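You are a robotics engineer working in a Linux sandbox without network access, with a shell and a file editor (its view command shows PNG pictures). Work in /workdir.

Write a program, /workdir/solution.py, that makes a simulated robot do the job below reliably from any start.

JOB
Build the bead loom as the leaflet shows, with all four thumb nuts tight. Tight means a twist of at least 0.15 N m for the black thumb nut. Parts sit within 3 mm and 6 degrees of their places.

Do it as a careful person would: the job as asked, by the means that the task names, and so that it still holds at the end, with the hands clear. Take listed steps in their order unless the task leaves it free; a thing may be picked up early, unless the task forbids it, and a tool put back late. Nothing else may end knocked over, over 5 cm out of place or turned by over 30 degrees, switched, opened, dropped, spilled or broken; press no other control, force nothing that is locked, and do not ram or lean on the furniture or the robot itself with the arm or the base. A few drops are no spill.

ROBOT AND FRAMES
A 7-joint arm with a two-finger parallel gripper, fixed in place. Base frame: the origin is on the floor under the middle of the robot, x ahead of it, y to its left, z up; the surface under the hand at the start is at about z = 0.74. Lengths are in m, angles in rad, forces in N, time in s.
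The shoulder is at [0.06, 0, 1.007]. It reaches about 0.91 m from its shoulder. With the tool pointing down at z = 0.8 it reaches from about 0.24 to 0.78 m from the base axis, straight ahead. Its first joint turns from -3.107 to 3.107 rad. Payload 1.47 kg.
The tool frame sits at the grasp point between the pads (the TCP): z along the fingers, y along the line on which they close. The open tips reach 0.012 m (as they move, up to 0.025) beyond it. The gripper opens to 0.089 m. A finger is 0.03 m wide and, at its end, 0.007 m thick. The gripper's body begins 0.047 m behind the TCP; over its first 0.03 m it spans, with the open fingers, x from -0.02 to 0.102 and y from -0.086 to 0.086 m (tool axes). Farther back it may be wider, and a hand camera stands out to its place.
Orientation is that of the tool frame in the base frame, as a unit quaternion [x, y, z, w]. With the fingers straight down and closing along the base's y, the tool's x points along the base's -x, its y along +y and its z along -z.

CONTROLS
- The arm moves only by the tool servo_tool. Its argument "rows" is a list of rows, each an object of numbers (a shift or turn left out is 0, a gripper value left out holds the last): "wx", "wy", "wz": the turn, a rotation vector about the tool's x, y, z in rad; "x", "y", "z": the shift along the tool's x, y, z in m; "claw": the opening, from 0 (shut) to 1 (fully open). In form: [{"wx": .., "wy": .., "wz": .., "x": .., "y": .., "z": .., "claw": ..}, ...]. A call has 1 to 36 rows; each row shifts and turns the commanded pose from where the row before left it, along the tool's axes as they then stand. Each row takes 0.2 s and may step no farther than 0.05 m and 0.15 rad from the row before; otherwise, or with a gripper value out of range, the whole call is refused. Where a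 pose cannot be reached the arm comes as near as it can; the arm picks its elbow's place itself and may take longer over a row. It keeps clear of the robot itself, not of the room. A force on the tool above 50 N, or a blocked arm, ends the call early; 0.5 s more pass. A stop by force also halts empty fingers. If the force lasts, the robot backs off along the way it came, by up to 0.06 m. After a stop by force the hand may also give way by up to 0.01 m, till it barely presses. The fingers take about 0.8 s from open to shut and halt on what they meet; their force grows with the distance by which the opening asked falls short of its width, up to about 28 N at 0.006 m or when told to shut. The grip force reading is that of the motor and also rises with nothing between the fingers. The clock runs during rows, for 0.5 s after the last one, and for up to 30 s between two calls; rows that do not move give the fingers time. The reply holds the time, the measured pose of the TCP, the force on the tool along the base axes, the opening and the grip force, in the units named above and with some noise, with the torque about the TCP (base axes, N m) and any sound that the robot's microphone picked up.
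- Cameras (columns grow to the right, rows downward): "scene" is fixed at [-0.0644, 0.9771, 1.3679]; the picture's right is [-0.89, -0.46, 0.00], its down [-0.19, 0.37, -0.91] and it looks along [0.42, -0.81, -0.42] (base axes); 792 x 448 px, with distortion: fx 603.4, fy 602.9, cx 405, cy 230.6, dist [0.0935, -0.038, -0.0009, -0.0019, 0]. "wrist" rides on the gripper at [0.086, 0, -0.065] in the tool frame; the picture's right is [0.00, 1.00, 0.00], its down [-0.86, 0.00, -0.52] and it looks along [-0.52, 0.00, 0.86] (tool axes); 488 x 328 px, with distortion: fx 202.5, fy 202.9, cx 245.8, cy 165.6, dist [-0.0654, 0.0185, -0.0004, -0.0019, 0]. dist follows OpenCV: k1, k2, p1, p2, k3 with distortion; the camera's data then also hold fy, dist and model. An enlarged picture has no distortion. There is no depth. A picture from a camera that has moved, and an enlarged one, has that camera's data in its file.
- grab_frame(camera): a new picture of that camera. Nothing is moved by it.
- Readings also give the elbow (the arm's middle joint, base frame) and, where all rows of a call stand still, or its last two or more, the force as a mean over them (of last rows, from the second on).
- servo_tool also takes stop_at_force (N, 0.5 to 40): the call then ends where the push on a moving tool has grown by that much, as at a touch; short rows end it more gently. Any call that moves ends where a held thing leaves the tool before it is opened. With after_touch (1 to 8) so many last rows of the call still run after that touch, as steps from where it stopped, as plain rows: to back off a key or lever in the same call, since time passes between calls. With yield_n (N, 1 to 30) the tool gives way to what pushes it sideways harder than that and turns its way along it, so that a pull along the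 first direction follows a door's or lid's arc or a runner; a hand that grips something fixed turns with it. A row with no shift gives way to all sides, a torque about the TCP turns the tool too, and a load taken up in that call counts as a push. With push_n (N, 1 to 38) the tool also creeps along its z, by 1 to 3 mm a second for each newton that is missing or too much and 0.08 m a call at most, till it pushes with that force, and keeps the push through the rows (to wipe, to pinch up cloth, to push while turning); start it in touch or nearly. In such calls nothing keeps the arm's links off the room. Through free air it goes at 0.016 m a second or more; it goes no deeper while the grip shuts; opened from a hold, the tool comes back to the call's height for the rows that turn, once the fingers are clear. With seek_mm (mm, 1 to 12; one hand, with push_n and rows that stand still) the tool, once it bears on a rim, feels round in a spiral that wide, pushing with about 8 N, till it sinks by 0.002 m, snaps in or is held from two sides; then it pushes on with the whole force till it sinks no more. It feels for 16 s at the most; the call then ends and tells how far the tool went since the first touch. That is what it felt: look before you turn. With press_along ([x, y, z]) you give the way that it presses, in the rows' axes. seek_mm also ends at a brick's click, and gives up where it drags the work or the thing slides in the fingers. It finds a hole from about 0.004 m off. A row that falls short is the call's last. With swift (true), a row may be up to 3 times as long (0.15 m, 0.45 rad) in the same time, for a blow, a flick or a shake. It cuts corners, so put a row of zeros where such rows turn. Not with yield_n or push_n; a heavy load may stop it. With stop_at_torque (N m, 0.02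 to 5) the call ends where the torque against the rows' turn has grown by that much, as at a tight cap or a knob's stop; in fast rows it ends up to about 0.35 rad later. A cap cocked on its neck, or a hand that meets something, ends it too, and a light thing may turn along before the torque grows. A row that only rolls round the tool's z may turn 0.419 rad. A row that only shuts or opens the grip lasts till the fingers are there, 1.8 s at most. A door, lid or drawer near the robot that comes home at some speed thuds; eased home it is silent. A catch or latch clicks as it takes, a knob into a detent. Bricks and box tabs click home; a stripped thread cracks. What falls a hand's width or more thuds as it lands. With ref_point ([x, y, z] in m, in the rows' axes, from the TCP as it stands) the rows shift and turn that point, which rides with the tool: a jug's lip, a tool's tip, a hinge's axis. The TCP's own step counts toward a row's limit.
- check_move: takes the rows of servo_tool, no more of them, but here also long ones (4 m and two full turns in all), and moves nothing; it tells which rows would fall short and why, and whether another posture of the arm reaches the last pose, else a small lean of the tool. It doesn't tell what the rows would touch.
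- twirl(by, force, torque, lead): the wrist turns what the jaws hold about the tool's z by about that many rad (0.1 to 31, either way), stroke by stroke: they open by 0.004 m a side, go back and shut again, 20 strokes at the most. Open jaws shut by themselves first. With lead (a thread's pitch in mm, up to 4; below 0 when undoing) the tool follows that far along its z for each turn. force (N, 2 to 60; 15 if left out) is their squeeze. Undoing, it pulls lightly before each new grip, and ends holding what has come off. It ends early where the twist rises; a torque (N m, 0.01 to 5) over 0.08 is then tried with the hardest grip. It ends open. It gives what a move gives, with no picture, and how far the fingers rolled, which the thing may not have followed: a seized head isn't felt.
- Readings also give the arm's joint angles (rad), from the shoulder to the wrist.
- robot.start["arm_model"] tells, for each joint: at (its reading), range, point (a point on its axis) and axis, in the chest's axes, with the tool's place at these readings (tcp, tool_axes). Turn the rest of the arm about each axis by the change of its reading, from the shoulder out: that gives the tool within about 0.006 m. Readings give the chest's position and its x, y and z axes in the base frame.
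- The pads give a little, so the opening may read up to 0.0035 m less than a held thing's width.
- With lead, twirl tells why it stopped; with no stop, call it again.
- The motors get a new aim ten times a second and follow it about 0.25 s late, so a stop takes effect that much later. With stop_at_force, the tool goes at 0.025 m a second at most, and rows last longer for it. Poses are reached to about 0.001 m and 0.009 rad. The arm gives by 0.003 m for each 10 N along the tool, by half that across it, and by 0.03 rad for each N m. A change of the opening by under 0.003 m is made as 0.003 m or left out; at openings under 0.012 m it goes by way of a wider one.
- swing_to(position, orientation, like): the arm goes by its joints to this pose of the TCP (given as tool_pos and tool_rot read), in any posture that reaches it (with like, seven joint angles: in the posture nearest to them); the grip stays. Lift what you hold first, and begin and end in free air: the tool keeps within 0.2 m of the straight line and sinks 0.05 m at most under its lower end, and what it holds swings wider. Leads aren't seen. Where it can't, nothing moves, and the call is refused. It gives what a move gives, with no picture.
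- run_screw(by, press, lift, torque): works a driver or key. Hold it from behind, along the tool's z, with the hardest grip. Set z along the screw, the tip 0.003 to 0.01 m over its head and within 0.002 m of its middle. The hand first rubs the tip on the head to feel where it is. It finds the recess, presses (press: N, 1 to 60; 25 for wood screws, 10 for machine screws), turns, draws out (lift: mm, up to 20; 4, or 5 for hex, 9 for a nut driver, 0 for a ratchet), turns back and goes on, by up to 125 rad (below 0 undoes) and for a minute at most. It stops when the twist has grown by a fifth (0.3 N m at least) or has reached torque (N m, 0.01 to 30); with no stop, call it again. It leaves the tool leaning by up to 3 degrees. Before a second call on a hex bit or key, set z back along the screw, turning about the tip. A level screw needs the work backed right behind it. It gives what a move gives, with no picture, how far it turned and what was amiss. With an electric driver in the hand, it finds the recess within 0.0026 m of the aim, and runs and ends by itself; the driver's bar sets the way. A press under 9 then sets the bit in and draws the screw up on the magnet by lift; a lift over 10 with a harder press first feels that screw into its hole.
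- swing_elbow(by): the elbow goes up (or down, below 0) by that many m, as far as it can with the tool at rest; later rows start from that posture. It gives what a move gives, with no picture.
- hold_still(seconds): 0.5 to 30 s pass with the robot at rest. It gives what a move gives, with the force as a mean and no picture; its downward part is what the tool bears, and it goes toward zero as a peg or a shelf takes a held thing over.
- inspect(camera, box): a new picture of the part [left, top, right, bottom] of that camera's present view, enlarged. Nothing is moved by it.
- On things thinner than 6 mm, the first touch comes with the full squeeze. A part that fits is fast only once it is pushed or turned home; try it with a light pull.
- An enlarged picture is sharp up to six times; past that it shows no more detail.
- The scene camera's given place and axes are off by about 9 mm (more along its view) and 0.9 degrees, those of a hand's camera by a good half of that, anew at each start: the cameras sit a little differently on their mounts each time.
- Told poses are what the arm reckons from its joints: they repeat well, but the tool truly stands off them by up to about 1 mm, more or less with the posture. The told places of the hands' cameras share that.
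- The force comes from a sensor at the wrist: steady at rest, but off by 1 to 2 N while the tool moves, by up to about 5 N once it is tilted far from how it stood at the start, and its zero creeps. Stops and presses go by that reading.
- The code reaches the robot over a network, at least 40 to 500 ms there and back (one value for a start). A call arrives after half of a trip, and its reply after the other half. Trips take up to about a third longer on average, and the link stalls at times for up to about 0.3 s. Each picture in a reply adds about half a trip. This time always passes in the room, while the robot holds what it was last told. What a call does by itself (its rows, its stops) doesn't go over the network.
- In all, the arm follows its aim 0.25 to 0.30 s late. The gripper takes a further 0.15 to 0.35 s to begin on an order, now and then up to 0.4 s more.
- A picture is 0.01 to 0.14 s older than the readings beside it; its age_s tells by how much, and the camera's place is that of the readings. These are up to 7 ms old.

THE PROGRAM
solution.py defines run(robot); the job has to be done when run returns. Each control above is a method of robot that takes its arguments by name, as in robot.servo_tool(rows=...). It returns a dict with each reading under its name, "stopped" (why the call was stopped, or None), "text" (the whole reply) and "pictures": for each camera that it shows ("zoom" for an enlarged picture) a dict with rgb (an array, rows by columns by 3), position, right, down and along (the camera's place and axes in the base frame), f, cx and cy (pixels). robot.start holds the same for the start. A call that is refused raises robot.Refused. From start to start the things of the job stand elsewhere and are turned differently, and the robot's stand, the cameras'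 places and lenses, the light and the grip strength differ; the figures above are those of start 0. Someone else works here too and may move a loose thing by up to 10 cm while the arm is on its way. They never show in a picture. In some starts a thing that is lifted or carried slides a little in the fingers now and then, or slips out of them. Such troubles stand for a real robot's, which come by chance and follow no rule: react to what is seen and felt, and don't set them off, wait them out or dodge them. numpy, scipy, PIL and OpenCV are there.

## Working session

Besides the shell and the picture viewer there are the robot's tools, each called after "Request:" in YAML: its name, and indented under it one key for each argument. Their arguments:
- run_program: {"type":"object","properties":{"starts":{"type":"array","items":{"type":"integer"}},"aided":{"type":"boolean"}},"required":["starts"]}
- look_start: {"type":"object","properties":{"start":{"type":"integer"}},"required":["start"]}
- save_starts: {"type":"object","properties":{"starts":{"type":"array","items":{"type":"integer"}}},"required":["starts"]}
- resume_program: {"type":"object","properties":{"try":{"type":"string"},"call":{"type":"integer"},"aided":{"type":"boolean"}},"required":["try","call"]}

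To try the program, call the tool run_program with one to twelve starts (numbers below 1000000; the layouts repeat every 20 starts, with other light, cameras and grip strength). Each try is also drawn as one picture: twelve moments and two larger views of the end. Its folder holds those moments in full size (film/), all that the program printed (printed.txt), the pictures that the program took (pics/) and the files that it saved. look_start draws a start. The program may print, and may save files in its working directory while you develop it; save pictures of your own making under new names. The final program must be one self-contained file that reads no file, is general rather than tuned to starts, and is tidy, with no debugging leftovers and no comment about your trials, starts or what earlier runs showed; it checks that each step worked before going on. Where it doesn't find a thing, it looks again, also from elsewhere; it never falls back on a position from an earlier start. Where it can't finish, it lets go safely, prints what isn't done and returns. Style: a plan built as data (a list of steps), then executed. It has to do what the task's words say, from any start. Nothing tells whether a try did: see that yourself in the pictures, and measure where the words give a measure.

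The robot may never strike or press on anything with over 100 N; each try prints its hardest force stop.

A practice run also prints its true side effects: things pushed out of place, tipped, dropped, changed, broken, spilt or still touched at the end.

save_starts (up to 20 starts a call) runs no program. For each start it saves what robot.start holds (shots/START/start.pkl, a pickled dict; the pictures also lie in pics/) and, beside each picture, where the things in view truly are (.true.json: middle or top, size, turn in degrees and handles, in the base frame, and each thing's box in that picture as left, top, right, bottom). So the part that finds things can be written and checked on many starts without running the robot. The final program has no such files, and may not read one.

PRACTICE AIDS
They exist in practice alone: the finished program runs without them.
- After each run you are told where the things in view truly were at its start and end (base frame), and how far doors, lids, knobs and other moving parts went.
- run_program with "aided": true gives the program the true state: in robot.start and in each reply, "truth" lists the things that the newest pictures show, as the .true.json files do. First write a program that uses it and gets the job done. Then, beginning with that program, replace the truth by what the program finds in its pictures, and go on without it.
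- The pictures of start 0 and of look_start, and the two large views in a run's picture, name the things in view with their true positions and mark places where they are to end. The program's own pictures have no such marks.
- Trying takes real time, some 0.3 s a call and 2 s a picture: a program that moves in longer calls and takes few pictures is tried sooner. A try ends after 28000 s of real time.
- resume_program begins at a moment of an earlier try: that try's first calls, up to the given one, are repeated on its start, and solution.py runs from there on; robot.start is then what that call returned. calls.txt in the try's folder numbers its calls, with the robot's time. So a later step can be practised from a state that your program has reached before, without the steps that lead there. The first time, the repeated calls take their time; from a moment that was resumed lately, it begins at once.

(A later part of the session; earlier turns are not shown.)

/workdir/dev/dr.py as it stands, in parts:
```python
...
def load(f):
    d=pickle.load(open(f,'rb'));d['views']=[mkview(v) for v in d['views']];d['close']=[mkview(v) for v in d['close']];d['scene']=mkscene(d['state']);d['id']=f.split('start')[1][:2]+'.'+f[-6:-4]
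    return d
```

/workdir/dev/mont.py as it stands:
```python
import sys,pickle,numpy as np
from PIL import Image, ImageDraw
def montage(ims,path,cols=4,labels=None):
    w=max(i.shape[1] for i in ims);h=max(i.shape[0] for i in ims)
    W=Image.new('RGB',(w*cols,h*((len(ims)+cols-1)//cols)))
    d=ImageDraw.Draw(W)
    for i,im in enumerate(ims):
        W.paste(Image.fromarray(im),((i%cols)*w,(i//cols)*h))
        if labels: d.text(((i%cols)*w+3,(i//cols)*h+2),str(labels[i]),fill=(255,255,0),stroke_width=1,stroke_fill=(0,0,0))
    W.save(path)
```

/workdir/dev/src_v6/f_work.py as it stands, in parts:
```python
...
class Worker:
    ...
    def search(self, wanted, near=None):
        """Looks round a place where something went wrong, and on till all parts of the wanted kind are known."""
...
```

```bash
cd /workdir && cat src/d_plan.py
```

```text
# ---------------------------------------------------------------- choosing grips and viewpoints

CAMERA = np.array([0.086, 0, -0.065])
HEADROOM = 16 * MM
LEAST_GAP = 0.8 * MM
TWIRL_STROKE = 2.7
TUGS = (0.02, 0.04, 0.06)
LEANS = [0 * Y, -0.25 * Y, -0.5 * Y, 0.3 * Y, 0.3 * X, -0.3 * X]
WRIST_LENGTH, WRIST_REACH = 0.247, 0.708


def clearance(hand, T, things, most=8 * MM):
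    """The least distance from the hand at T to the things and to the table, up to most."""
    corners, back = apply(T, hand.corners), inv(T)
    gap = min(most, corners[:, 2].min() - TABLE)
    middles = apply(back, [thing.middle for thing in things])
    for thing, away in zip(things, hand.gap(middles)):
        if gap > 0 and away < thing.shape.radius + most:
            gap = min(gap, thing.shape.gap(apply(inv(thing.pose), corners)).min())
            gap = min(gap, hand.gap(apply(back @ thing.pose, thing.shape.skin)).min()) if gap > 0 else gap
    return gap


def safe_height(things):
    """A height that clears everything but the leaflet."""
    return max(thing.skin[:, 2].max() for thing in things if thing.kind is not LEAFLET) + HEADROOM


def lifted(T, points, height):
    """The tool's pose T, raised if need be until these points of its frame are at that height."""
    return shifted(T, max(0.0, height - apply(T, points)[:, 2].min()) * Z)


@dataclass(eq=False)
class Grip:
    """The tool's pose in a part's frame, the part's width there, and a cost that grows as the hold gets poorer."""
    kind: Kind
    pose: np.ndarray
    width: float
    cost: float

    @property
    def skin(self):
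        return apply(inv(self.pose), self.kind.shape.skin)


@cache
def grips(kind):
    """All the ways to pinch a part: tilted, set off to the side and more or less deep."""
    found, tilts = [], range(-180, 180, 10)
    for (frame, width), tilt, aside, bite in itertools.product(kind.pinches, tilts, (0, -10, 10), kind.bites):
        width, tip = width * MM, tip_reach(width * MM)
        G = frame @ pose(turn=np.radians(tilt) * Y) @ pose((aside * MM, 0, bite * MM - tip))
        skin = apply(inv(G), kind.shape.skin)
        touched = skin[(abs(skin[:, 1]) > width / 2 - 0.3 * MM) & (abs(skin[:, 0]) < 0.015) & (skin[:, 2] < tip)]
        if len(touched) > 1:
            depth, extent = tip - touched[:, 2].min(), norm(np.ptp(touched[:, ::2], axis=0))
            off_centre = abs(apply(inv(G), kind.shape.middle)[0] - touched[:, 0].mean())
            cost = 0.006 / (depth + MM) + 0.004 / (extent + MM) + 8 * width + 15 * off_centre + abs(aside) / 20
            found += [Grip(kind, G @ flat(0, 0, 0, flip), width, cost) for flip in (0, np.pi)]
    return [grip for grip in found if hand_shape(grip.width).gap(grip.skin).min() > -0.3 * MM]


@dataclass(eq=False)
class Stand:
    """One end of a move: the part's pose, the hand's opening round it, and the cost of being there."""
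    pose: np.ndarray
    opening: float
    cost: float


@dataclass(eq=False)
class Move:
    grip: Grip
    pick: Stand
    place: Stand

    @property
    def cost(self):
        return self.grip.cost + self.pick.cost + self.place.cost


@dataclass(eq=False)
class Tug:
    """Where the shut hand begins, how far it goes, and whether it bears on the part's top rather than its side."""
    start: np.ndarray
    shift: np.ndarray
    on_top: bool


def cheapest(moves):
    return min(filter(None, moves), key=lambda move: move.cost, default=None)


class Planner:
    """Finds grips and viewpoints that the arm can reach without touching anything."""

    def __init__(self, arm):
        self.arm = arm
        self.tugged = []

    def reachable(self, T, spare=6 * MM):
        """Whether the arm reaches T, with so much to spare both outward and inward."""
        outward = unit((T[:3, 3] - self.arm.shoulder) * (1, 1, 0))
        return all(self.arm.posture(shifted(T, by * outward)) is not None for by in {spare, -spare})

    def strains(self, choices, poses, spare=0.0):
        """How awkward each grip (rows) is with the part at each pose (columns), with so much reach to spare."""
        tools = np.array(poses) @ np.array([grip.pose for grip in choices])[:, None]
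        widths = np.array([[grip.width] for grip in choices])
        up, along = tools[..., 2, :], tools[..., :3, 2]
        lean, roll = np.arccos(np.clip(-up[..., 2], -1, 1)), abs(self.arm.roll(tools))
        wrist = tools[..., :3, 3] - WRIST_LENGTH * along - self.arm.shoulder
        pitch = np.arctan2((along * unit(wrist * (1, 1, 0))).sum(-1), -up[..., 2])
        tips = (up[..., 3] + tip_reach(widths) * up[..., 2]
                - 0.015 * abs(up[..., 0]) - (widths / 2 + 0.009) * abs(up[..., 1]))
        body = up[..., 3] + (up[..., :3] @ Shape(blocks=PALM + CAMERA_HOUSING).corners.T).min(-1)
        floor = apply(poses[0], choices[0].kind.shape.skin)[:, 2].min()
        possible = ((lean < 1.45) & (roll < 2.95) & (pitch < 0.8) & (tips > floor + MM) & (body > TABLE + 2 * MM)
                    & (np.linalg.norm(wrist, axis=-1) < WRIST_REACH - spare))
        strain = (lean / 0.4) ** 2 + lean + (roll / 2) ** 4 + roll / 20 + 4 * np.maximum(pitch, 0) ** 3
        return np.where(possible, strain, np.inf)

    def stand(self, grip, poses, strains, things, margins, bound):
        """The cheapest way to have the hand round a part at one of the poses, if there is one under the bound."""
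        best = None
        for index in np.argsort(strains)[:8]:
            if strains[index] >= bound:
                break
            tool, found = poses[index] @ grip.pose, None
            shut = clearance(hand_shape(grip.width), tool, things)
            for margin in margins if shut > LEAST_GAP else ():
                opening = grip.width + 2 * margin * MM
                gap = min(shut, clearance(hand_shape(opening), tool, things))
                cost = strains[index] + (margins[0] - margin) / 6 + (max(0.0, 6 * MM - gap) / (3.5 * MM)) ** 2
                if gap > LEAST_GAP and cost < (found.cost if found else bound):
                    found = Stand(poses[index], opening, cost)
                if gap > 6 * MM:
                    break
            bulk = np.vstack([hand_shape(grip.width).corners, grip.skin])
            if found and self.reachable(lifted(tool, bulk, safe_height(things)), 2 * MM) and self.reachable(tool):
                best, bound = found, found.cost
        return best

    def transfer(self, part, ends, things):
        """The cheapest move that takes the part to one of the ends, or None."""
        starts, ends = ([T @ turn for T in poses for turn in part.kind.turns] for poses in ([part.pose], ends))
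        picks = self.strains(grips(part.kind), starts)
        usable = np.flatnonzero(np.isfinite(picks).any(1))
        if not len(usable) or not ends:
            return None
        choices, picks = [grips(part.kind)[index] for index in usable], picks[usable]
        places, best = self.strains(choices, ends, spare=0.03), None
        least = np.array([grip.cost for grip in choices]) + picks.min(1) + places.min(1)
        for index in np.argsort(least)[:300]:
            grip, bound = choices[index], best.cost - 0.1 if best else 40.0
            if least[index] >= bound:
                break
            pick = self.stand(grip, starts, picks[index], things, (7, 4, 2.5), bound - grip.cost - places[index].min())
            place = pick and self.stand(grip, ends, places[index], things, (4, 2), bound - grip.cost - pick.cost)
            best = Move(grip, pick, place) if place else best
        return best

    def restage(self, part, rests, spots, things):
        """The cheapest move that sets the part down on a spot, in the first of these rests that can be reached."""
        for rest in rests:
            move = cheapest(self.transfer(part, part.kind.landings(rest, spot), things) for spot in spots)
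            if move:
                return move
        return None

    def clear_away(self, part, scene):
        """A move that takes the part off the bed, or None."""
        spots = [spot for spot in scene.free_spots(part) if spot[2] < scene.bed.pose[2, 3] + 2 * FELT]
        return self.restage(part, part.kind.steady_rests, spots[:3], scene.things(part))

    def detour(self, part, rests, spots, seat, things):
        """The move to one of these rests that makes the cheapest pair with a move on to the seat or a handier rest."""
        kind = part.kind
        for rest, spot in itertools.product(rests, spots):
            goals = [goal for goal in kind.steady_rests if goal < min(rest, kind.rest_of(part.pose))]
            totals = {}
            for T in kind.landings(rest, spot):
                staged, move = Thing(kind, T), self.transfer(part, [T], things)
                onward = move and (self.restage(staged, goals, [spot], things) or self.transfer(staged, [seat], things))
                if onward:
                    totals[move] = move.cost + onward.cost
            if totals:
                return min(totals, key=totals.get)
        return None

    def advance(self, part, seat, scene):
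        """The next move on the part's way to the seat, or None, and whether it ends there.

        Where no good grip serves both ends, the part is first stood on its foot, or else set down in another rest.
        """
        kind, things, rest = part.kind, scene.things(part), part.kind.rest_of(part.pose)
        handier = [number for number in kind.steady_rests if number < rest]
        direct = self.transfer(part, [seat], things)
        if direct and (direct.place.cost < 4 or 0 not in handier):
            return direct, True
        spots = scene.free_spots(part)[:3]
        upright = self.restage(part, [0] if 0 in handier else [], spots, things)
        if upright or direct:
            return upright or direct, not upright
        if not self.transfer(part, [part.pose], things):
            return None, False
        between = [number for number in handier if number > 0]
        others = [number for number in kind.steady_rests if number >= rest]
        return (self.detour(part, between, spots, seat, things) or self.restage(part, between, spots, things)
                or self.detour(part, others, spots, seat, things)), False

    def touches(self, part, way):
        """Places for the shut fingertips, behind the part and then on top of it, from which to move it this way."""
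        offsets = part.skin - part.middle
        line = offsets[abs(offsets @ np.cross(Z, way)) < 8 * MM]
        rear = line[line @ way < (line @ way).min() + 5 * MM]
        for height in (rear[:, 2].min() + 1.5 * MM, rear[:, 2].max() - 3.5 * MM):
            for back in (0.01, 0.014, 0.019):
                yield part.middle + ((rear @ way).min() - back) * way + height * Z, False
        for ahead in (0.0, 0.02, -0.02):
            under = offsets[np.linalg.norm((offsets - ahead * way)[:, :2], axis=1) < 5 * MM]
            if len(under):
                yield part.middle + ahead * way + under[:, 2].max() * Z, True

    def tug(self, part, scene):
        """A push or a drag, not tried before, that takes the part toward a place where it can be gripped, or None."""
        def sunk(points):
            return sum(np.mean(thing.shape.gap(apply(inv(thing.pose), points)) < -MM) for thing in things)

        def hindrance(shift):
            fallen = Thing(part.kind, pose(scene.on_floor(part.middle + shift)) @ part.kind.levelled(part.pose))
            moved = Thing(part.kind, shifted(part.pose, shift)) if sunk(fallen.skin) else fallen
            blocked = sum(sunk(part.skin + shift * share) for share in (0.25, 0.5, 0.75, 1.0))
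            tried = sum(norm(place - part.middle) < 6 * MM and way @ unit(shift) > 0.8 for place, way in self.tugged)
            move = blocked < 0.05 and not tried and self.transfer(moved, [moved.pose], things)
            distance = norm(moved.middle - self.arm.shoulder) + norm(shift)
            return 200 * blocked + 20 * tried + (move.cost if move else 30) + 100 * distance

        hand, things = hand_shape(0.0), scene.things(part)
        for shift in sorted(np.vstack([length * circle(1, 0.5) for length in TUGS]), key=hindrance)[:12]:
            way = unit(shift)
            turns = [flat(0, 0, 0, self.arm.bearing(part.middle)) @ pose(turn=lean) @ flat(0, 0, 0, roll)
                     @ pose(turn=CAMERA_OUTWARD) for lean in LEANS for roll in np.linspace(-2.6, 2.6, 14)]
            for tip, on_top in self.touches(part, way):
                for turn in sorted(turns, key=lambda T: 8 * T[2, 2] - abs(way @ T[:3, 1])):
                    start = pose(tip) @ turn @ pose(-tip_reach(0.0) * Z)
                    path = [shifted(start, shift * share) for share in (0, 1, 0.5)]
                    if (all(clearance(hand, T, things) > LEAST_GAP for T in path)
                            and (on_top or clearance(hand, start, [part]) > LEAST_GAP)
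                            and all(self.reachable(shifted(T, 0.07 * Z), 0) and self.reachable(T) for T in path[:2])):
                        self.tugged.append((part.middle, way))
                        return Tug(start, shift, on_top)
        return None

    def turning_pose(self, T, leaflet):
        """T, rolled so that the hand turns as little as may be and keeps off the leaflet while it works a nut."""
        def cost(tool):
            sweep = [tool @ flat(0, 0, 0, angle) for angle in np.linspace(0, TWIRL_STROKE, 10)]
            gap = min(clearance(hand_shape(0.036), swept, [leaflet], 0.015) for swept in sweep)
            return abs(self.arm.roll(tool) - self.arm.roll(self.arm.pose)) - 500 * gap

        return min((T @ flat(0, 0, 0, roll - self.arm.roll(T)) for roll in np.linspace(-2.6, 0.3, 30)), key=cost)

    def viewpoint(self, target, things, roll, slant, distance=0.29, load=()):
        """A tool pose from which the camera sees the target, as near as may be to this roll and slant."""
        hand, bearing = hand_shape(FULL_OPENING), self.arm.bearing(target)
        changes = itertools.product((1, 0.7, 0.4, 0), np.arange(-2, 4) * 0.15, np.arange(7) * 0.15)
        for turn, less, nearer in sorted(changes, key=lambda c: 1.5 * abs(c[1] - 0.02) + c[2] - c[0]):
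            side = (flat(*target, bearing) @ pose(turn=-nearer * Y)
                    @ flat(0, 0, 0, -roll * turn) @ pose(turn=(slant - less) * Y))
            T = side @ pose(distance * Z, -0.33 * Y) @ pose(turn=CAMERA_OUTWARD) @ pose(-CAMERA)
            T = lifted(T, np.vstack([hand.corners, *load]), safe_height(things))
            if self.reachable(T) and clearance(hand, T, things, 0.03) > 0.015:
                return T
        return None

    def route(self, end, hand, points, things):
        """Poses up to end that keep the points of the tool's frame above the things and the hand off the leaflet."""
        start, height = self.arm.polar(self.arm.aim, self.arm.joints[6]), safe_height(things)
        leaflet = [thing for thing in things if thing.kind is LEAFLET]
        enough = min(clearance(hand, T, leaflet, 0.025) for T in (self.arm.aim, end)) - 3 * MM
        best = -np.inf, None
        for inward, lean in itertools.product((0, 0.04, 0.08, 0.14), (1, 0)):
            between = (start + self.arm.polar(end)) / 2 * (1, 1, 1, lean, lean, 1) + (0, -inward, inward / 2, 0, 0, 0)
            stops = [start, *[between] * (inward > 0 or not lean), self.arm.polar(end)]
            path = [lifted(T, points, height - 2 * MM) for a, b in zip(stops, stops[1:]) for T in self.arm.arc(a, b)]
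            gap = min(clearance(hand, T, leaflet, 0.025) for T in path)
            if gap > enough and all(self.reachable(T, 0) for T in path[2:-1:2]):
                return path
            best = max(best, (gap, path), key=lambda entry: entry[0])
        return best[1]
```

```bash
cd /workdir && awk '/== post 3/{f=1} /== roller 1/{f=0} f' runs/020_start128/log.txt | cut -c1-170 | head -110
```

```text
== post 3 173.7
021   move True rest 0 0 cost 0.4 1.3 0.1 width 0.018 0.032 0.026
021   seen 0.85 [-0.77 -0.29 -0.1 ] polar [-0.01 -0.    2.07] joints [ 1.05  0.4   0.21  1.93 -0.12  0.82  2.15]
022   grip 17.9 error [ 0.04  0.44 -0.23] [0.3, 0.4, 0.2]
022   held 0.89 best 0.89 [-0.39  0.69  0.36] [ 0.15  0.52 -0.07]
022    bed 0.84 [ 0.86 -0.1  -0.22] [0.01 0.02 0.07]
023   held 0.97 best 0.97 [-0.87  0.34  0.18] [ 0.06 -0.28 -0.03]
023    bed 0.86 [-0.11 -0.33  0.08] [-0.   -0.01  0.1 ]
024   above [0.96 0.09 0.21]
024   way in 60.1 None [0.0, 0.1, 0.0]
024   bear 4.0 53.7 [-0.2, -0.2, 0.7] True
024   bear 8.0 4.5 [0.1, -0.1, 0.2] True
024   seek -0.8 stopped in row 4: it sank and bears again, or is held from two sides; the commanded pose is now the measured one 208.5
024   bear 3.0 -0.8 [-0.4, -0.1, 0.6] True
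024    bed 0.87 [-0.07 -0.18 -0.25] [ 0.07  0.05 -0.01]
024   seated 0.79 free 0.77 [ 0.23 -0.22  1.07]
== post 4 217.2
026   move True rest 0 0 cost 0.4 0.0 0.1 width 0.018 0.032 0.026
026   seen 0.80 [ 0.08 -0.76 -0.13] polar [ 0.   -0.   -0.33] joints [ 1.32  0.44  0.03  1.86 -0.01  0.84 -0.32]
027   grip 17.9 error [ 0.49 -0.37 -0.2 ] [0.2, 0.1, 0.0]
027   held 0.34 best 0.43 [0.76 1.14 8.22] [2.29 1.36 0.49]
027    bed 0.82 [ -2.69 -10.31   0.16] [ 0.   -0.   -0.29]
028   held 0.60 best 0.60 [ 0.07 -0.02 -0.49] [ 0.26 -0.37  0.1 ]
028    bed 0.49 [-1.13 -3.51  0.18] [-0.01 -0.01 -0.64]
029   above [-0.15 -0.05 -1.88]
029   way in 59.7 None [1.6, 3.3, 0.7]
029   bear 4.0 47.3 [0.7, 0.5, -0.3] True
029   bear 8.0 28.8 [0.7, 0.9, 1.0] True
029   seek 26.8 None 270.5
029   bear 3.0 26.8 [-0.1, 0.4, 1.1] True
029   bear 8.0 26.7 [0.0, 0.5, 0.8] True
029   seek 25.1 None 291.2
029   bear 3.0 25.2 [-0.3, 0.5, 0.8] True
029   held 0.53 best 0.53 [ 0.91 -0.2  -0.07] [-0.43  0.23 -0.04]
029    bed 0.83 [ -8.35 -13.09   0.07] [-0.  -0.  -1.1]
030   held 0.56 best 0.56 [-0.1   0.52  0.09] [-0.1  -0.43  0.13]
030    bed 0.50 [-1.48 -0.49 -0.52] [-0.07 -0.07 -1.14]
031   above [ 1.93  0.75 -1.06]
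031   way in 60.3 None [2.3, 4.7, 1.8]
031   bear 4.0 24.9 [0.5, 1.1, 0.4] True
031   bear 8.0 24.9 [-0.2, 0.7, 0.9] True
031   seek 23.8 None 325.4
031   bear 3.0 23.9 [-0.3, -0.4, 1.1] True
031   held 0.62 best 0.64 [-0.32 -1.15 18.  ] [-0.78 -0.86 -0.37]
031    bed 0.86 [-10.25 -11.31  -0.06] [ 0.   -0.   -1.61]
032   held 0.94 best 0.94 [0.07 0.23 0.33] [-0.24  0.97  0.01]
032    bed 0.49 [-2.74  0.26  0.05] [-0.02  0.   -1.12]
033   above [ 0.53 -0.01 -0.06]
033   way in 59.7 None [-0.1, 0.1, 0.1]
033   bear 4.0 54.3 [-0.3, 0.2, 0.7] True
033   bear 8.0 54.1 [0.2, 0.0, 0.1] True
033   seek 50.3 None 357.9
033   bear 3.0 50.3 [-1.4, 0.4, 1.3] True
033   bear 8.0 50.4 [-0.1, 0.0, 1.0] True
033   seek 39.5 stopped in row 4: it sank and bears again, or is held from two sides; the commanded pose is now the measured one 370.7
033   bear 3.0 39.7 [0.6, -0.3, 1.0] True
033   bear 8.0 39.7 [-0.1, -0.2, 1.0] True
033   seek 37.0 None 391.5
033   bear 3.0 37.1 [0.6, -0.8, 0.6] True
033   MISHAP the post does not go into its place None 393.1
033   relocate 0.88 [-5.36 -6.3  -0.2 ] [ 0.04 -0.02 -1.36]
033    bed 0.92 [-0.13 -0.14  0.26] [-0.05 -0.05  0.03]
033   suspect post 0.529 [457.61 201.51 778.96] 0.532
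036   adopt post 0.532 [457.46 201.26 779.45] up [0. 0. 1.] red 0.0
039   move True rest 0 0 cost 0.4 0.0 0.1 width 0.018 0.032 0.026
039   seen 0.69 [ 0.1  -0.15 -0.11] polar [ 0.   -0.   -0.56] joints [ 0.31  0.13  0.15  2.31 -0.03  0.7  -0.54]
040   grip 17.9 error [0.09 0.22 0.04] [0.1, 0.6, 0.3]
040   held 0.96 best 0.96 [-0.88  1.06  0.09] [-0.15  0.55  0.09]
040    bed 0.84 [ 0.21  0.08 -0.  ] [ 0.02  0.02 -0.06]
041   held 0.96 best 0.96 [ 0.26 -0.3   0.08] [-0.04  0.15  0.01]
041    bed 0.86 [ 0.08  0.13 -0.04] [ 0.02  0.01 -0.02]
042   above [ 0.58 -0.03  0.29]
042   way in 59.7 None [0.0, 0.4, 0.2]
042   bear 4.0 -0.6 [0.1, -0.1, 0.3] True
042    bed 0.82 [-0.18 -0.24 -0.34] [0.01 0.01 0.04]
042   seated 0.80 free 0.83 [ 0.13 -0.45  0.58]
```

```bash
cd /workdir && ls runs/020_start128/ | head -60 | tr '\n' ' '; cat dev/mm.py; sed -n 60,110p runs/020_start128/calls.txt | cut -c1-200
```

```text
calls.txt film film.png log.txt pics printed.txt s00090.pkl s00131.pkl s00173.pkl s00217.pkl s00436.pkl s00471.pkl s00505.pkl s00549.pkl s00591.pkl s00809.pkl s00993.pkl s01186.pkl s01374.pkl s01414.pkl s01459.pkl s01503.pkl s01549.pkl s01590.pkl solution.py v001_survey.jpg v002_survey.jpg v003_survey.jpg v004_survey.jpg v005_survey.jpg v006_survey.jpg v007_survey.jpg v008_survey.jpg v009_survey.jpg v010_survey.jpg v011_survey.jpg v012_pick.jpg v013_sight.jpg v014_sight.jpg v015_seated.jpg v016_seated.jpg v017_pick.jpg v018_sight.jpg v019_sight.jpg v020_seated.jpg v021_seated.jpg v022_pick.jpg v023_sight.jpg v024_sight.jpg v025_seated.jpg v026_seated.jpg v027_pick.jpg v028_sight.jpg v029_sight.jpg v030_sight.jpg v031_sight.jpg v032_sight.jpg v033_sight.jpg v034_close.jpg v035_close.jpg # montage over runs: mm.py RUN start:pic start:pic ...
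import sys,glob,cv2
sys.path.insert(0,'/workdir/dev')
from mont import montage
F=[];L=[]
for a in sys.argv[2:]:
    s,p=a.split(':')
    for i in p.split(','):
        f=glob.glob(f'/workdir/runs/{sys.argv[1]}_start{s}/v{int(i):03d}_*.jpg')
        if f: F.append(f[0]);L.append(s+' '+f[0].split('/')[-1][:-4])
montage([cv2.imread(f)[...,::-1].copy() for f in F],'/workdir/pics/c.png',3,labels=L)
60 155.6 s inspect
61 157.2 s servo_tool
62 157.6 s inspect
63 159.1 s servo_tool
64 160.3 s servo_tool
65 166.4 s servo_tool
66 167.9 s servo_tool
67 169.9 s servo_tool
68 170.3 s inspect
69 173.7 s servo_tool
70 174.0 s inspect
71 177.7 s servo_tool
72 178.1 s inspect
73 179.6 s servo_tool
74 182.8 s servo_tool
75 184.4 s servo_tool
76 186.9 s servo_tool
77 192.3 s servo_tool
78 192.7 s inspect
79 194.3 s servo_tool
80 194.7 s inspect
81 196.2 s servo_tool
82 197.5 s servo_tool
83 199.9 s servo_tool
84 204.5 s servo_tool
85 208.5 s servo_tool
86 210.0 s servo_tool
87 211.5 s servo_tool
88 213.5 s servo_tool
89 213.8 s inspect
90 217.2 s servo_tool
91 217.7 s inspect
92 224.2 s servo_tool
93 225.8 s swing_to
94 226.1 s inspect
95 227.6 s servo_tool
96 230.9 s servo_tool
97 232.5 s servo_tool
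98 234.9 s servo_tool
99 241.6 s servo_tool
100 242.0 s inspect
101 244.4 s servo_tool
102 244.8 s inspect
103 246.5 s servo_tool
104 247.7 s servo_tool
105 250.6 s servo_tool
106 253.2 s servo_tool
107 270.5 s servo_tool
108 271.9 s servo_tool
109 273.7 s servo_tool
110 291.2 s servo_tool
```

```bash
cd /workdir && python dev/mm.py 020 128:27,28,29,30,31,32
```

```text
(no output)
```

View /workdir/pics/c.png

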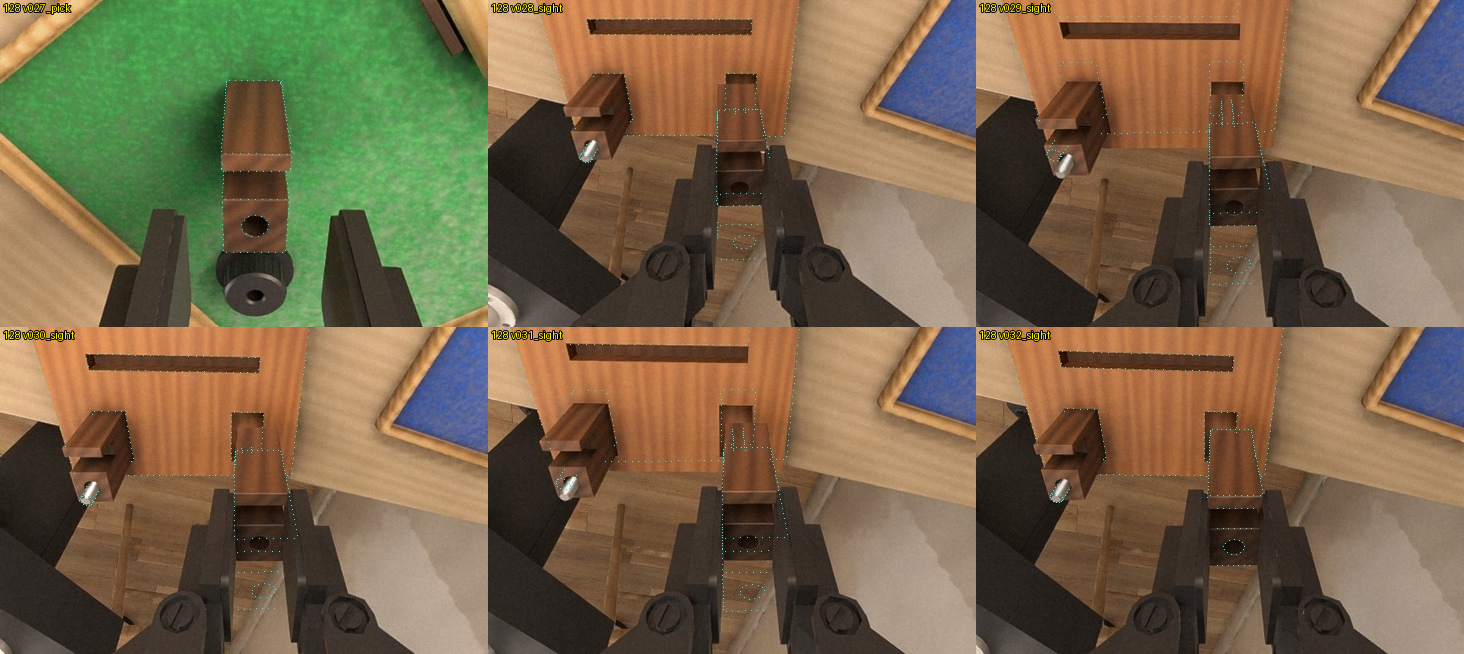

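```bash
cd /workdir && python - <<'E'
import re,glob
for f in sorted(glob.glob('runs/018_start*/log.txt')+glob.glob('runs/020_start*/log.txt')):
    out=[];cur=None
    for l in open(f):
        if 'twirl from' in l:
            j=[float(x) for x in re.findall(r'-?\d+\.\d*',l.split('from')[1])]
            cur=[j[1],j[3],j[6],[]];out.append(cur)
        elif 'twirl' in l:
            m=re.search(r'joint angles: \[([^\]]*)\]',l)
            if m:
                j=[float(x) for x in m.group(1).split(',')]; cur[3].append((round(j[2],1),round(j[6],1)))
    print(f[5:17],' | '.join('j2 %.2f j7 %.1f > %s'%(c[0],c[2],' '.join('%s/%s'%x for x in c[3][-2:])) for c in out))
E
python - <<'E'
import pickle
s=pickle.load(open('/workdir/shots/4/start.pkl','rb'));print(s['arm_model']['range'], s['chest position'])
E
```

```text
018_start100 j2 0.09 j7 0.1 > -0.1/2.7 0.0/-0.3 | j2 0.31 j7 0.1 > -0.9/3.1 -0.7/2.4 | j2 0.27 j7 -0.1 > -0.8/3.0 -0.3/0.1 | j2 0.48 j7 0.2 > -0.7/2.9 -0.2/0.3
018_start101 j2 0.09 j7 -0.1 > 0.3/2.7 0.5/-0.5 | j2 0.32 j7 0.0 > -0.0/2.7 0.5/-0.2 | j2 0.24 j7 -0.0 > -0.9/3.1 -0.3/0.4 | j2 0.43 j7 0.1 > -0.5/3.1 0.1/0.3
018_start90/ j2 0.45 j7 0.1 > -0.8/3.0 -0.2/0.2 | j2 0.25 j7 -0.1 > -0.9/3.1 -0.7/2.1 | j2 0.20 j7 -0.0 > -0.3/2.7 -0.1/0.7 | j2 -0.04 j7 0.0 > 0.1/2.7 0.1/0.5
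018_start91/ j2 -0.01 j7 0.1 > 0.0/2.6 0.0/-0.2 | j2 0.21 j7 0.1 > -1.1/3.1 -0.5/0.4 | j2 0.20 j7 -0.1 > -1.1/3.1 -0.9/2.2 | j2 0.38 j7 0.1 > -0.8/3.0 -0.3/0.4
018_start92/ j2 0.28 j7 0.1 > 0.0/2.8 0.4/-0.1 | j2 0.49 j7 0.0 > -0.4/3.1 0.1/0.6 | j2 0.43 j7 0.1 > -0.7/3.1 -0.4/2.0 | j2 0.66 j7 0.1 > -0.4/2.9 0.1/0.4
018_start93/ j2 0.45 j7 -0.1 > -0.6/3.1 0.0/0.3 | j2 0.71 j7 -0.1 > -0.3/2.8 0.2/0.3 | j2 0.73 j7 0.0 > -0.4/2.8 0.0/0.6 | j2 1.09 j7 -0.1 > -0.3/2.7 0.2/-0.6
018_start94/ j2 0.39 j7 -0.6 > -0.1/2.8 0.1/1.9 | j2 0.53 j7 -0.7 > -0.3/3.1 -0.1/2.2 | j2 -0.25 j7 -0.1 > 0.8/2.9 0.3/0.2 | j2 -0.03 j7 -0.1 > 0.3/2.7 0.2/-0.3
018_start95/ j2 -0.02 j7 -0.1 > 0.2/2.7 0.2/-0.5 | j2 0.19 j7 0.0 > -0.2/2.7 0.1/-0.2 | j2 -0.04 j7 -0.1 > -0.1/2.7 -0.2/-0.7 | j2 0.17 j7 -0.1 > -0.5/2.7 -0.1/-0.4
018_start96/ j2 0.10 j7 0.1 > -0.2/2.7 0.0/-0.4 | j2 0.33 j7 -0.0 > -0.9/3.1 -0.4/0.7 | j2 0.29 j7 0.0 > -0.8/3.0 -0.7/2.2 | j2 0.48 j7 0.1 > -0.8/2.9 -0.3/0.5
018_start97/ j2 0.40 j7 -0.2 > -0.7/3.0 -0.2/0.5 | j2 0.45 j7 -0.2 > -0.7/3.0 -0.6/2.2 | j2 -0.59 j7 -0.1 > 0.7/3.1 -0.9/-0.2 | j2 -0.38 j7 -0.6 > 1.0/3.1 0.6/1.8
018_start98/ j2 0.43 j7 -0.1 > -0.1/2.7 0.4/0.2 | j2 0.69 j7 -0.1 > -0.2/2.8 0.2/0.7 | j2 0.48 j7 -0.1 > -0.5/3.1 0.1/0.2 | j2 0.71 j7 0.1 > -0.4/2.8 0.1/0.3
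018_start99/ j2 0.59 j7 0.3 > -0.5/3.1 0.1/0.1 | j2 0.48 j7 0.5 > -0.4/3.0 0.1/0.0 | j2 -0.07 j7 -0.1 > 0.6/2.7 0.4/-0.6 | j2 -0.30 j7 0.4 > 0.8/2.8 0.2/-0.3
020_start122 j2 0.91 j7 -0.6 > -0.4/2.8 -0.3/2.5 | j2 0.64 j7 -0.1 > -0.4/2.9 0.0/0.6 | j2 0.53 j7 -0.2 > -0.3/3.1 0.2/0.4 | j2 0.30 j7 -0.1 > -0.0/2.8 0.5/-0.5
020_start123 j2 0.57 j7 -0.0 > -0.2/3.1 0.3/0.4 | j2 0.86 j7 -0.0 > -0.3/2.9 0.3/0.0 | j2 0.56 j7 0.1 > -0.4/3.0 0.2/0.2 | j2 0.84 j7 0.0 > -0.4/2.9 0.2/0.1
020_start124 j2 0.46 j7 -0.4 > -0.2/3.1 0.5/-0.3 | j2 0.58 j7 -0.6 > -0.3/3.0 -0.1/2.1 | j2 -0.32 j7 -0.8 > 0.9/2.9 0.7/2.0 | j2 -0.10 j7 -0.1 > 1.4/3.0 1.4/3.0
020_start125 j2 0.38 j7 -0.1 > -0.6/3.1 -0.4/2.3 | j2 0.61 j7 -0.1 > -0.3/3.0 0.1/0.4 | j2 0.43 j7 -0.0 > -0.5/3.1 0.0/0.6 | j2 0.67 j7 -0.1 > -0.5/2.9 0.1/0.3
020_start126 j2 0.03 j7 0.0 > 0.1/2.7 0.2/0.1 | j2 -0.23 j7 0.0 > 0.7/3.1 0.2/0.2 | j2 0.50 j7 -0.8 > -1.4/3.0 -0.4/1.2 | j2 0.34 j7 -0.7 > -0.0/2.7 0.1/1.8
020_start127 j2 0.61 j7 -0.0 > -0.4/2.9 0.1/0.7 | j2 0.65 j7 -0.1 > -0.4/3.0 0.0/0.6 | j2 -0.29 j7 -0.1 > 0.7/2.8 0.2/0.2 | j2 -0.25 j7 -0.2 > 0.5/2.7 0.1/0.1
020_start128 j2 0.54 j7 -0.4 > -0.5/3.1 -0.3/2.2 | j2 0.64 j7 -0.4 > -0.4/3.0 -0.2/2.0 | j2 -0.25 j7 -0.7 > 0.6/3.0 0.4/2.0 | j2 -0.08 j7 -0.8 > 0.2/2.7 0.1/1.9
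020_start129 j2 0.38 j7 -0.0 > -0.0/2.8 0.4/0.4 | j2 0.61 j7 -0.1 > -0.3/3.0 0.3/0.5 | j2 0.38 j7 -0.0 > -1.5/3.0 -0.6/1.6 | j2 0.61 j7 0.0 > -0.4/3.0 0.1/0.6
020_start133 j2 0.47 j7 -0.1 > -0.0/0.1 | j2 0.47 j7 -0.1 > -0.6/3.1 -0.0/0.3 | j2 0.72 j7 -0.0 > -0.3/2.8 0.2/0.5 | j2 0.73 j7 0.0 > -0.4/2.8 0.1/0.4 | j2 1.14 j7 -0.4 > -0.3/2.7 -0.2/2.0
020_start136 j2 0.10 j7 0.1 > -0.2/2.7 -0.0/-0.4 | j2 0.31 j7 0.0 > -0.9/3.1 -0.3/-0.3 | j2 0.28 j7 -0.0 > -0.9/3.0 -0.7/2.2 | j2 0.47 j7 0.1 > -0.8/3.0 -0.3/0.4
020_start138 j2 0.46 j7 -0.1 > -0.1/3.1 0.4/0.2 | j2 0.70 j7 -0.1 > -0.3/3.0 0.2/0.6 | j2 0.49 j7 -0.1 > -0.5/3.1 0.0/0.3 | j2 0.70 j7 0.1 > -0.4/2.8 0.1/0.4
020_start141 j2 0.11 j7 -0.2 > 0.3/2.7 0.6/-0.5 | j2 0.33 j7 0.1 > -0.0/2.7 0.5/-0.1 | j2 0.24 j7 -0.0 > -0.9/3.1 -0.3/0.4 | j2 0.43 j7 0.1 > -0.5/3.1 0.0/0.3
[[-3.05433, 3.05433], [-2.02458, 2.05949], [-3.05433, 3.05433], [-0.05236, 3.15905], [-3.05433, 3.05433], [-1.65806, 3.10669], [-3.05433, 3.05433]] [0.0001, 0.0, 1.0071]
```

```bash
cd /workdir && grep -n -B2 -A32 "^PALM" src/b_shapes.py; awk '/== pin 2/{f=1} f' runs/020_start123/log.txt | cut -c1-150 | grep -v "bed \|relocate" | head -40; python dev/mm.py 020 123:85,86,87,97,98,99,109,110,111
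```

```text
138-
139-
140:PALM = [(-45, 45, -60, 60, -300, -77), (-72, -45, -20, 20, -130, -85)]
141-CAMERA_HOUSING = [(45, 106, -18, 18, -120, -45)]
142-
143-
144-@cache
145-def hand_shape(opening, whole=True):
146-    """The fingers and their links in the tool's frame; if whole, with the palm and the camera's housing."""
147-    y, tip = opening / 2 / MM, tip_reach(opening) / MM
148-    finger = [(15, y, y + 7, tip - 42, tip), (9, y + 7, y + 14, tip - 42, tip - 9),
149-              (16, y, y + 26, tip - 50, tip - 33), (20, 0 if whole else y, y + 42, -80, tip - 48)]
150-    return Shape(blocks=[(-x, x, *sorted((side * y0, side * y1)), z0, z1)
151-                         for x, y0, y1, z0, z1 in finger for side in (-1, 1)] + (PALM + CAMERA_HOUSING) * whole)
== pin 2 1206.3
080   move True rest 0 0 cost 1.0 0.4 0.4 width 0.008 0.022 0.016
080   seen 0.35 [-0.29 -0.29 -0.01] polar [-0.02 -0.17  0.11] joints [ 0.41  1.01 -0.17  0.92  0.14  1.05  0.06]
081   grip 8.1 error [-0.03  0.08 -0.37] [0.9, -1.7, -0.6]
081   STOP stopped in row 5: the held thing left the tool; the commanded pose is now the measured one [0.71 0.31 0.88] [ 0.54  0.84 -0.16  1.1   0.13 
081   MISHAP the pin is not in the fingers [0.72 0.31 0.86] 1221.5
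081   suspect pin 0.308 [732.42 295.73 749.35] 0.372
084   adopt pin 0.372 [732.67 295.91 749.13] up [-1.  0. -0.] red 0.0
087   tug [-0.02  0.01  0.  ] True [ 0.41  0.73  0.78  0.   -0.25  1.  ]
087   tugged [-13.88   9.41   1.02]
087   STOP the arm fell short [0.71 0.3  0.85] [ 0.44  0.8  -0.01  1.29  0.01  0.81  1.03] 0.0 [0.7, -0.9, -1.1]
087   MISHAP the arm fell short [0.71 0.3  0.85] 1262.1
090   tug [-0.02  0.01  0.  ] True [ 0.42  0.72  0.78  0.   -0.25  1.  ]
090   tugged [-14.07   8.97   1.98]
090   STOP the arm fell short [0.7  0.31 0.85] [ 0.46  0.78 -0.02  1.33  0.01  0.79  1.02] 0.0 [0.8, -1.4, -1.1]
090   MISHAP the arm fell short [0.7  0.31 0.85] 1292.1
093   tug [ 0.02 -0.    0.  ] True [ 0.44  0.71  0.78  0.   -0.25  1.  ]
093   tugged [18.98 -2.52 -5.25]
093   suspect pin 0.317 [718.92 293.08 749.76] 0.394
096   adopt pin 0.394 [718.74 292.43 749.27] up [-1. -0.  0.] red 0.0
099   tug [-0.01  0.02  0.  ] True [ 0.45  0.72  0.78  0.   -0.   -2.17]
099   tugged [-9.18 15.51 -6.45]
099   suspect pin 0.366 [711.97 304.44 749.77] 0.276
102   adopt pin 0.276 [711.63 304.21 749.34] up [-1. -0.  0.] red 0.0
105   tug [ 0.01 -0.01  0.  ] False [ 0.5   0.7   0.77  0.   -0.   -2.14]
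105   tugged [ 13.24 -10.7    1.36]
105   suspect pin 0.343 [711.42 302.25 750.24] 0.292
108   adopt pin 0.292 [711.48 301.84 749.27] up [-1. -0. -0.] red 0.0
111   tug None None None
111   suspect pin 0.33 [711.14 302.07 750.63] 0.245
114   adopt pin 0.245 [711.09 301.92 749.54] up [-1.    0.04 -0.01] red 0.0
117   tug [ 0.02 -0.    0.  ] True [ 0.42  0.73  0.78  0.   -0.25  0.98]
117   tugged [18.24 -3.61 -0.82]
117   suspect pin 0.372 [723.69 298.13 750.29] 0.3
120   adopt pin 0.3 [723.41 297.66 749.36] up [-1. -0.  0.] red 0.0
123   tug [ 0.02 -0.    0.  ] True [ 0.42  0.72  0.78 -0.   -0.25  1.  ]
123   tugged [18.76 -3.31 -1.01]
123   suspect pin 0.31 [734.81 287.9  750.51] 0.314
126   adopt pin 0.314 [734.55 287.29 749.46] up [-1.  0.  0.] red 0.0
129   tug None None None
```

View /workdir/pics/c.png

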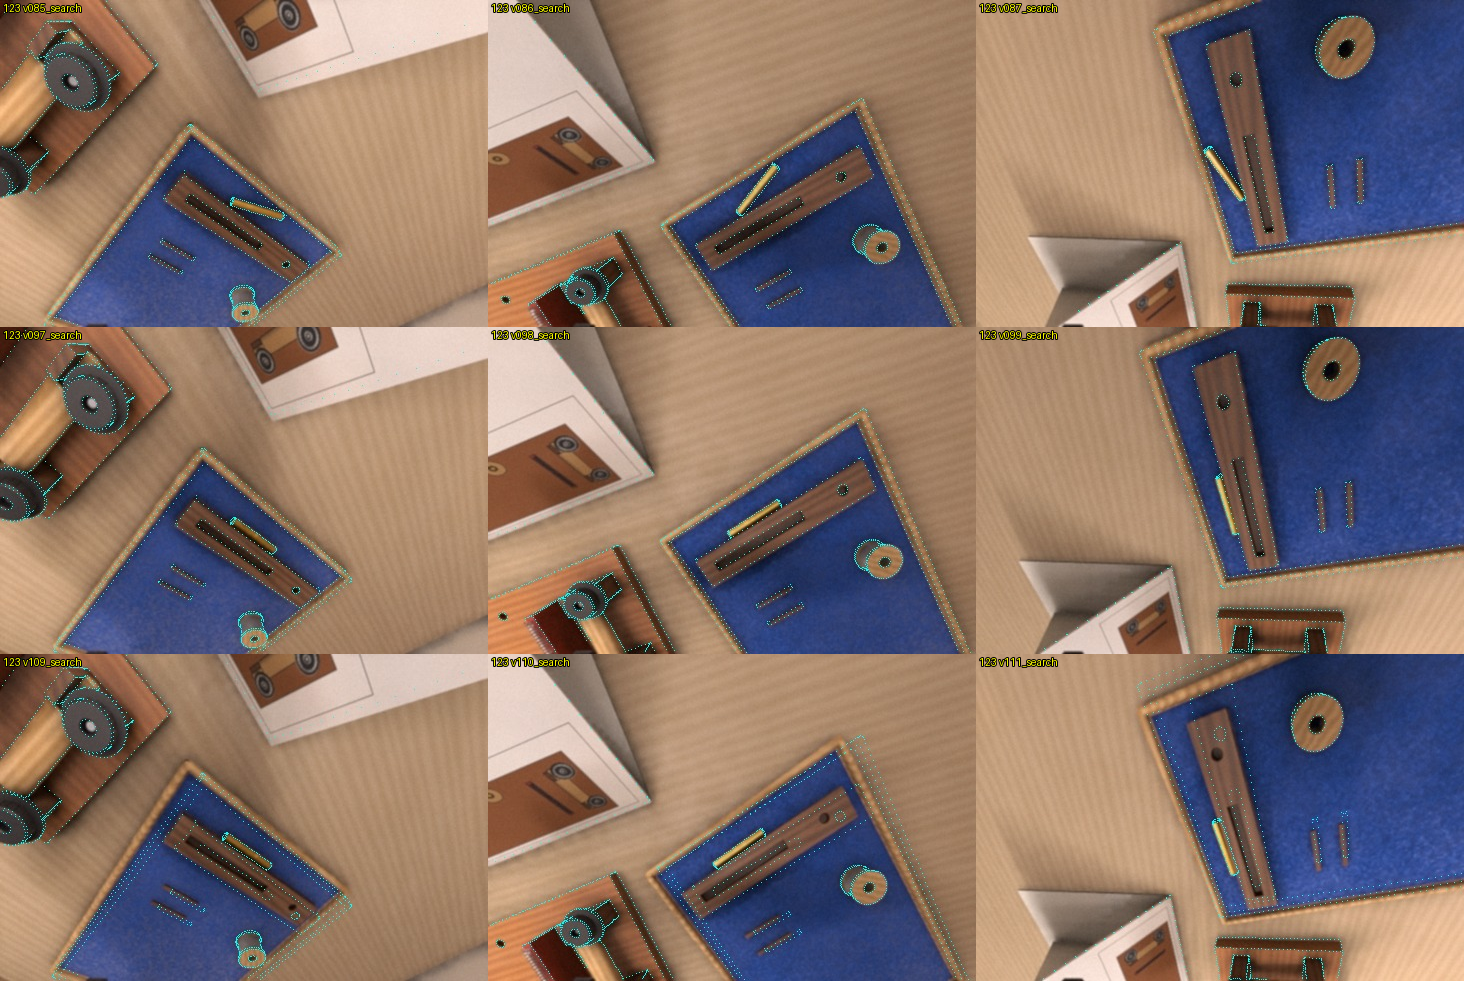

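```bash
cd /workdir && for s in 020_start124 020_start126 020_start128; do grep twirl runs/$s/log.txt | sed -E 's/(twirl -?[0-9.]+) ([a-z ]*).*joint angles: (\[[^]]*\]).*/\1 \2 \3/' | cut -c1-150; echo; done
```

```text
046   twirl from [ 1.12  0.46 -0.01  1.83  0.01  0.85 -0.4 ]
046   twirl -0.0   [1.306, 0.452, -0.213, 1.859, 0.113, 0.822, 3.042]
046   twirl -2.5   [1.314, 0.463, -0.216, 1.85, 0.103, 0.829, 3.061]
046   twirl -4.8 the twist at the wrist rose to the torque asked for  [0.7, 0.504, 0.469, 1.841, -0.311, 0.855, -0.328]
051   twirl from [ 1.18  0.58 -0.23  1.65  0.16  0.93 -0.61]
051   twirl -2.9   [1.267, 0.6, -0.337, 1.649, 0.223, 0.935, 3.021]
051   twirl -5.0   [1.192, 0.593, -0.255, 1.649, 0.194, 0.93, 3.04]
051   twirl -5.8 the twist at the wrist rose to the torque asked for  [1.038, 0.578, -0.066, 1.656, 0.052, 0.911, 2.122]
056   twirl from [ 0.53 -0.32  0.23  2.79  0.12  0.66 -0.85]
056   twirl -4.6   [-0.075, -0.456, 0.895, 2.782, 0.543, 0.717, 2.866]
056   twirl -6.8   [-0.075, -0.447, 0.902, 2.784, 0.522, 0.707, 2.897]
056   twirl -7.2 the twist at the wrist rose to the torque asked for  [0.106, -0.374, 0.698, 2.796, 0.37, 0.665, 1.962]
061   twirl from [ 0.5  -0.1   0.08  2.59  0.02  0.66 -0.11]
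061   twirl -3.0   [0.164, -0.113, 0.421, 2.599, 0.086, 0.646, 2.623]
061   twirl -6.3   [0.12, -0.119, 0.471, 2.62, 0.087, 0.616, 2.628]
061   twirl -6.6 the arm has no room for the strokes  [-0.843, -0.658, 1.443, 2.546, 0.878, 0.908, 3.019]
061   twirl -6.5 the arm has no room for the strokes  [-0.843, -0.658, 1.443, 2.546, 0.878, 0.908, 3.021]
061   twirl -6.4 the arm has no room for the strokes  [-0.843, -0.658, 1.443, 2.546, 0.878, 0.908, 3.021]
061   twirl -6.3 the arm has no room for the strokes  [-0.841, -0.66, 1.443, 2.546, 0.878, 0.909, 3.023]

044   twirl from [ 0.23  0.03  0.17  2.44 -0.01  0.67  0.04]
044   twirl -2.3   [0.264, 0.033, 0.138, 2.442, -0.003, 0.663, 2.658]
044   twirl -5.7   [0.258, 0.038, 0.148, 2.447, -0.031, 0.651, 2.69]
044   twirl -6.2 the twist at the wrist rose to the torque asked for  [0.199, 0.04, 0.206, 2.449, -0.028, 0.649, 0.103]
049   twirl from [ 0.25 -0.23  0.23  2.71  0.1   0.64  0.03]
049   twirl -3.1   [-0.176, -0.264, 0.681, 2.705, 0.281, 0.648, 3.051]
049   twirl -6.0   [-0.182, -0.267, 0.695, 2.716, 0.284, 0.637, 3.061]
049   twirl -5.7 the twist at the wrist rose to the torque asked for  [0.246, -0.213, 0.237, 2.719, 0.103, 0.618, 0.194]
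054   twirl from [ 1.02  0.5  -0.12  1.78  0.07  0.87 -0.79]
054   twirl -3.7   [1.318, 0.552, -0.469, 1.766, 0.323, 0.895, 3.06]
054   twirl -6.1   [1.876, 1.119, -1.358, 1.698, 1.141, 1.319, 3.009]
054   twirl -7.4 the twist at the wrist rose to the torque asked for  [1.241, 0.532, -0.374, 1.782, 0.253, 0.864, 1.22]
059   twirl from [ 1.04  0.34 -0.03  2.02  0.02  0.78 -0.65]
059   twirl -3.6   [1.178, 0.358, -0.164, 2.004, 0.065, 0.794, 3.058]
059   twirl -4.9   [1.047, 0.363, -0.03, 1.993, 0.021, 0.803, 2.744]
059   twirl -5.2 the twist at the wrist rose to the torque asked for  [0.892, 0.363, 0.136, 1.997, -0.063, 0.801, 1.763]

066   twirl from [ 0.7   0.54 -0.06  1.71  0.04  0.9  -0.43]
066   twirl 0.1   [1.061, 0.574, -0.478, 1.73, 0.321, 0.899, 3.063]
066   twirl -0.7   [1.103, 0.585, -0.524, 1.733, 0.34, 0.894, 3.065]
066   twirl -0.5 the twist at the wrist rose to the torque asked for  [0.915, 0.539, -0.297, 1.738, 0.185, 0.869, 2.199]
071   twirl from [ 0.44  0.64  0.12  1.54 -0.09  0.96 -0.42]
071   twirl 0.0   [0.887, 0.679, -0.449, 1.552, 0.316, 0.972, 3.009]
071   twirl 1.1   [0.864, 0.681, -0.426, 1.532, 0.302, 0.99, 3.028]
071   twirl 1.8 the twist at the wrist rose to the torque asked for  [0.703, 0.648, -0.216, 1.536, 0.14, 0.974, 1.998]
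076   twirl from [ 0.28 -0.25  0.06  2.73  0.02  0.65 -0.72]
076   twirl -2.3   [-0.227, -0.278, 0.586, 2.724, 0.258, 0.674, 2.95]
076   twirl -4.3   [-0.218, -0.278, 0.583, 2.735, 0.264, 0.656, 2.957]
076   twirl -4.3 the twist at the wrist rose to the torque asked for  [-0.075, -0.257, 0.429, 2.738, 0.201, 0.646, 2.014]
081   twirl from [ 0.67 -0.08 -0.51  2.56 -0.06  0.65 -0.79]
081   twirl -3.6   [0.087, -0.068, 0.086, 2.567, 0.003, 0.634, 2.667]
081   twirl -6.7   [0.017, -0.056, 0.154, 2.559, 0.014, 0.639, 2.676]
081   twirl -6.9 the twist at the wrist rose to the torque asked for  [0.044, -0.056, 0.129, 2.562, 0.021, 0.634, 1.869]
```

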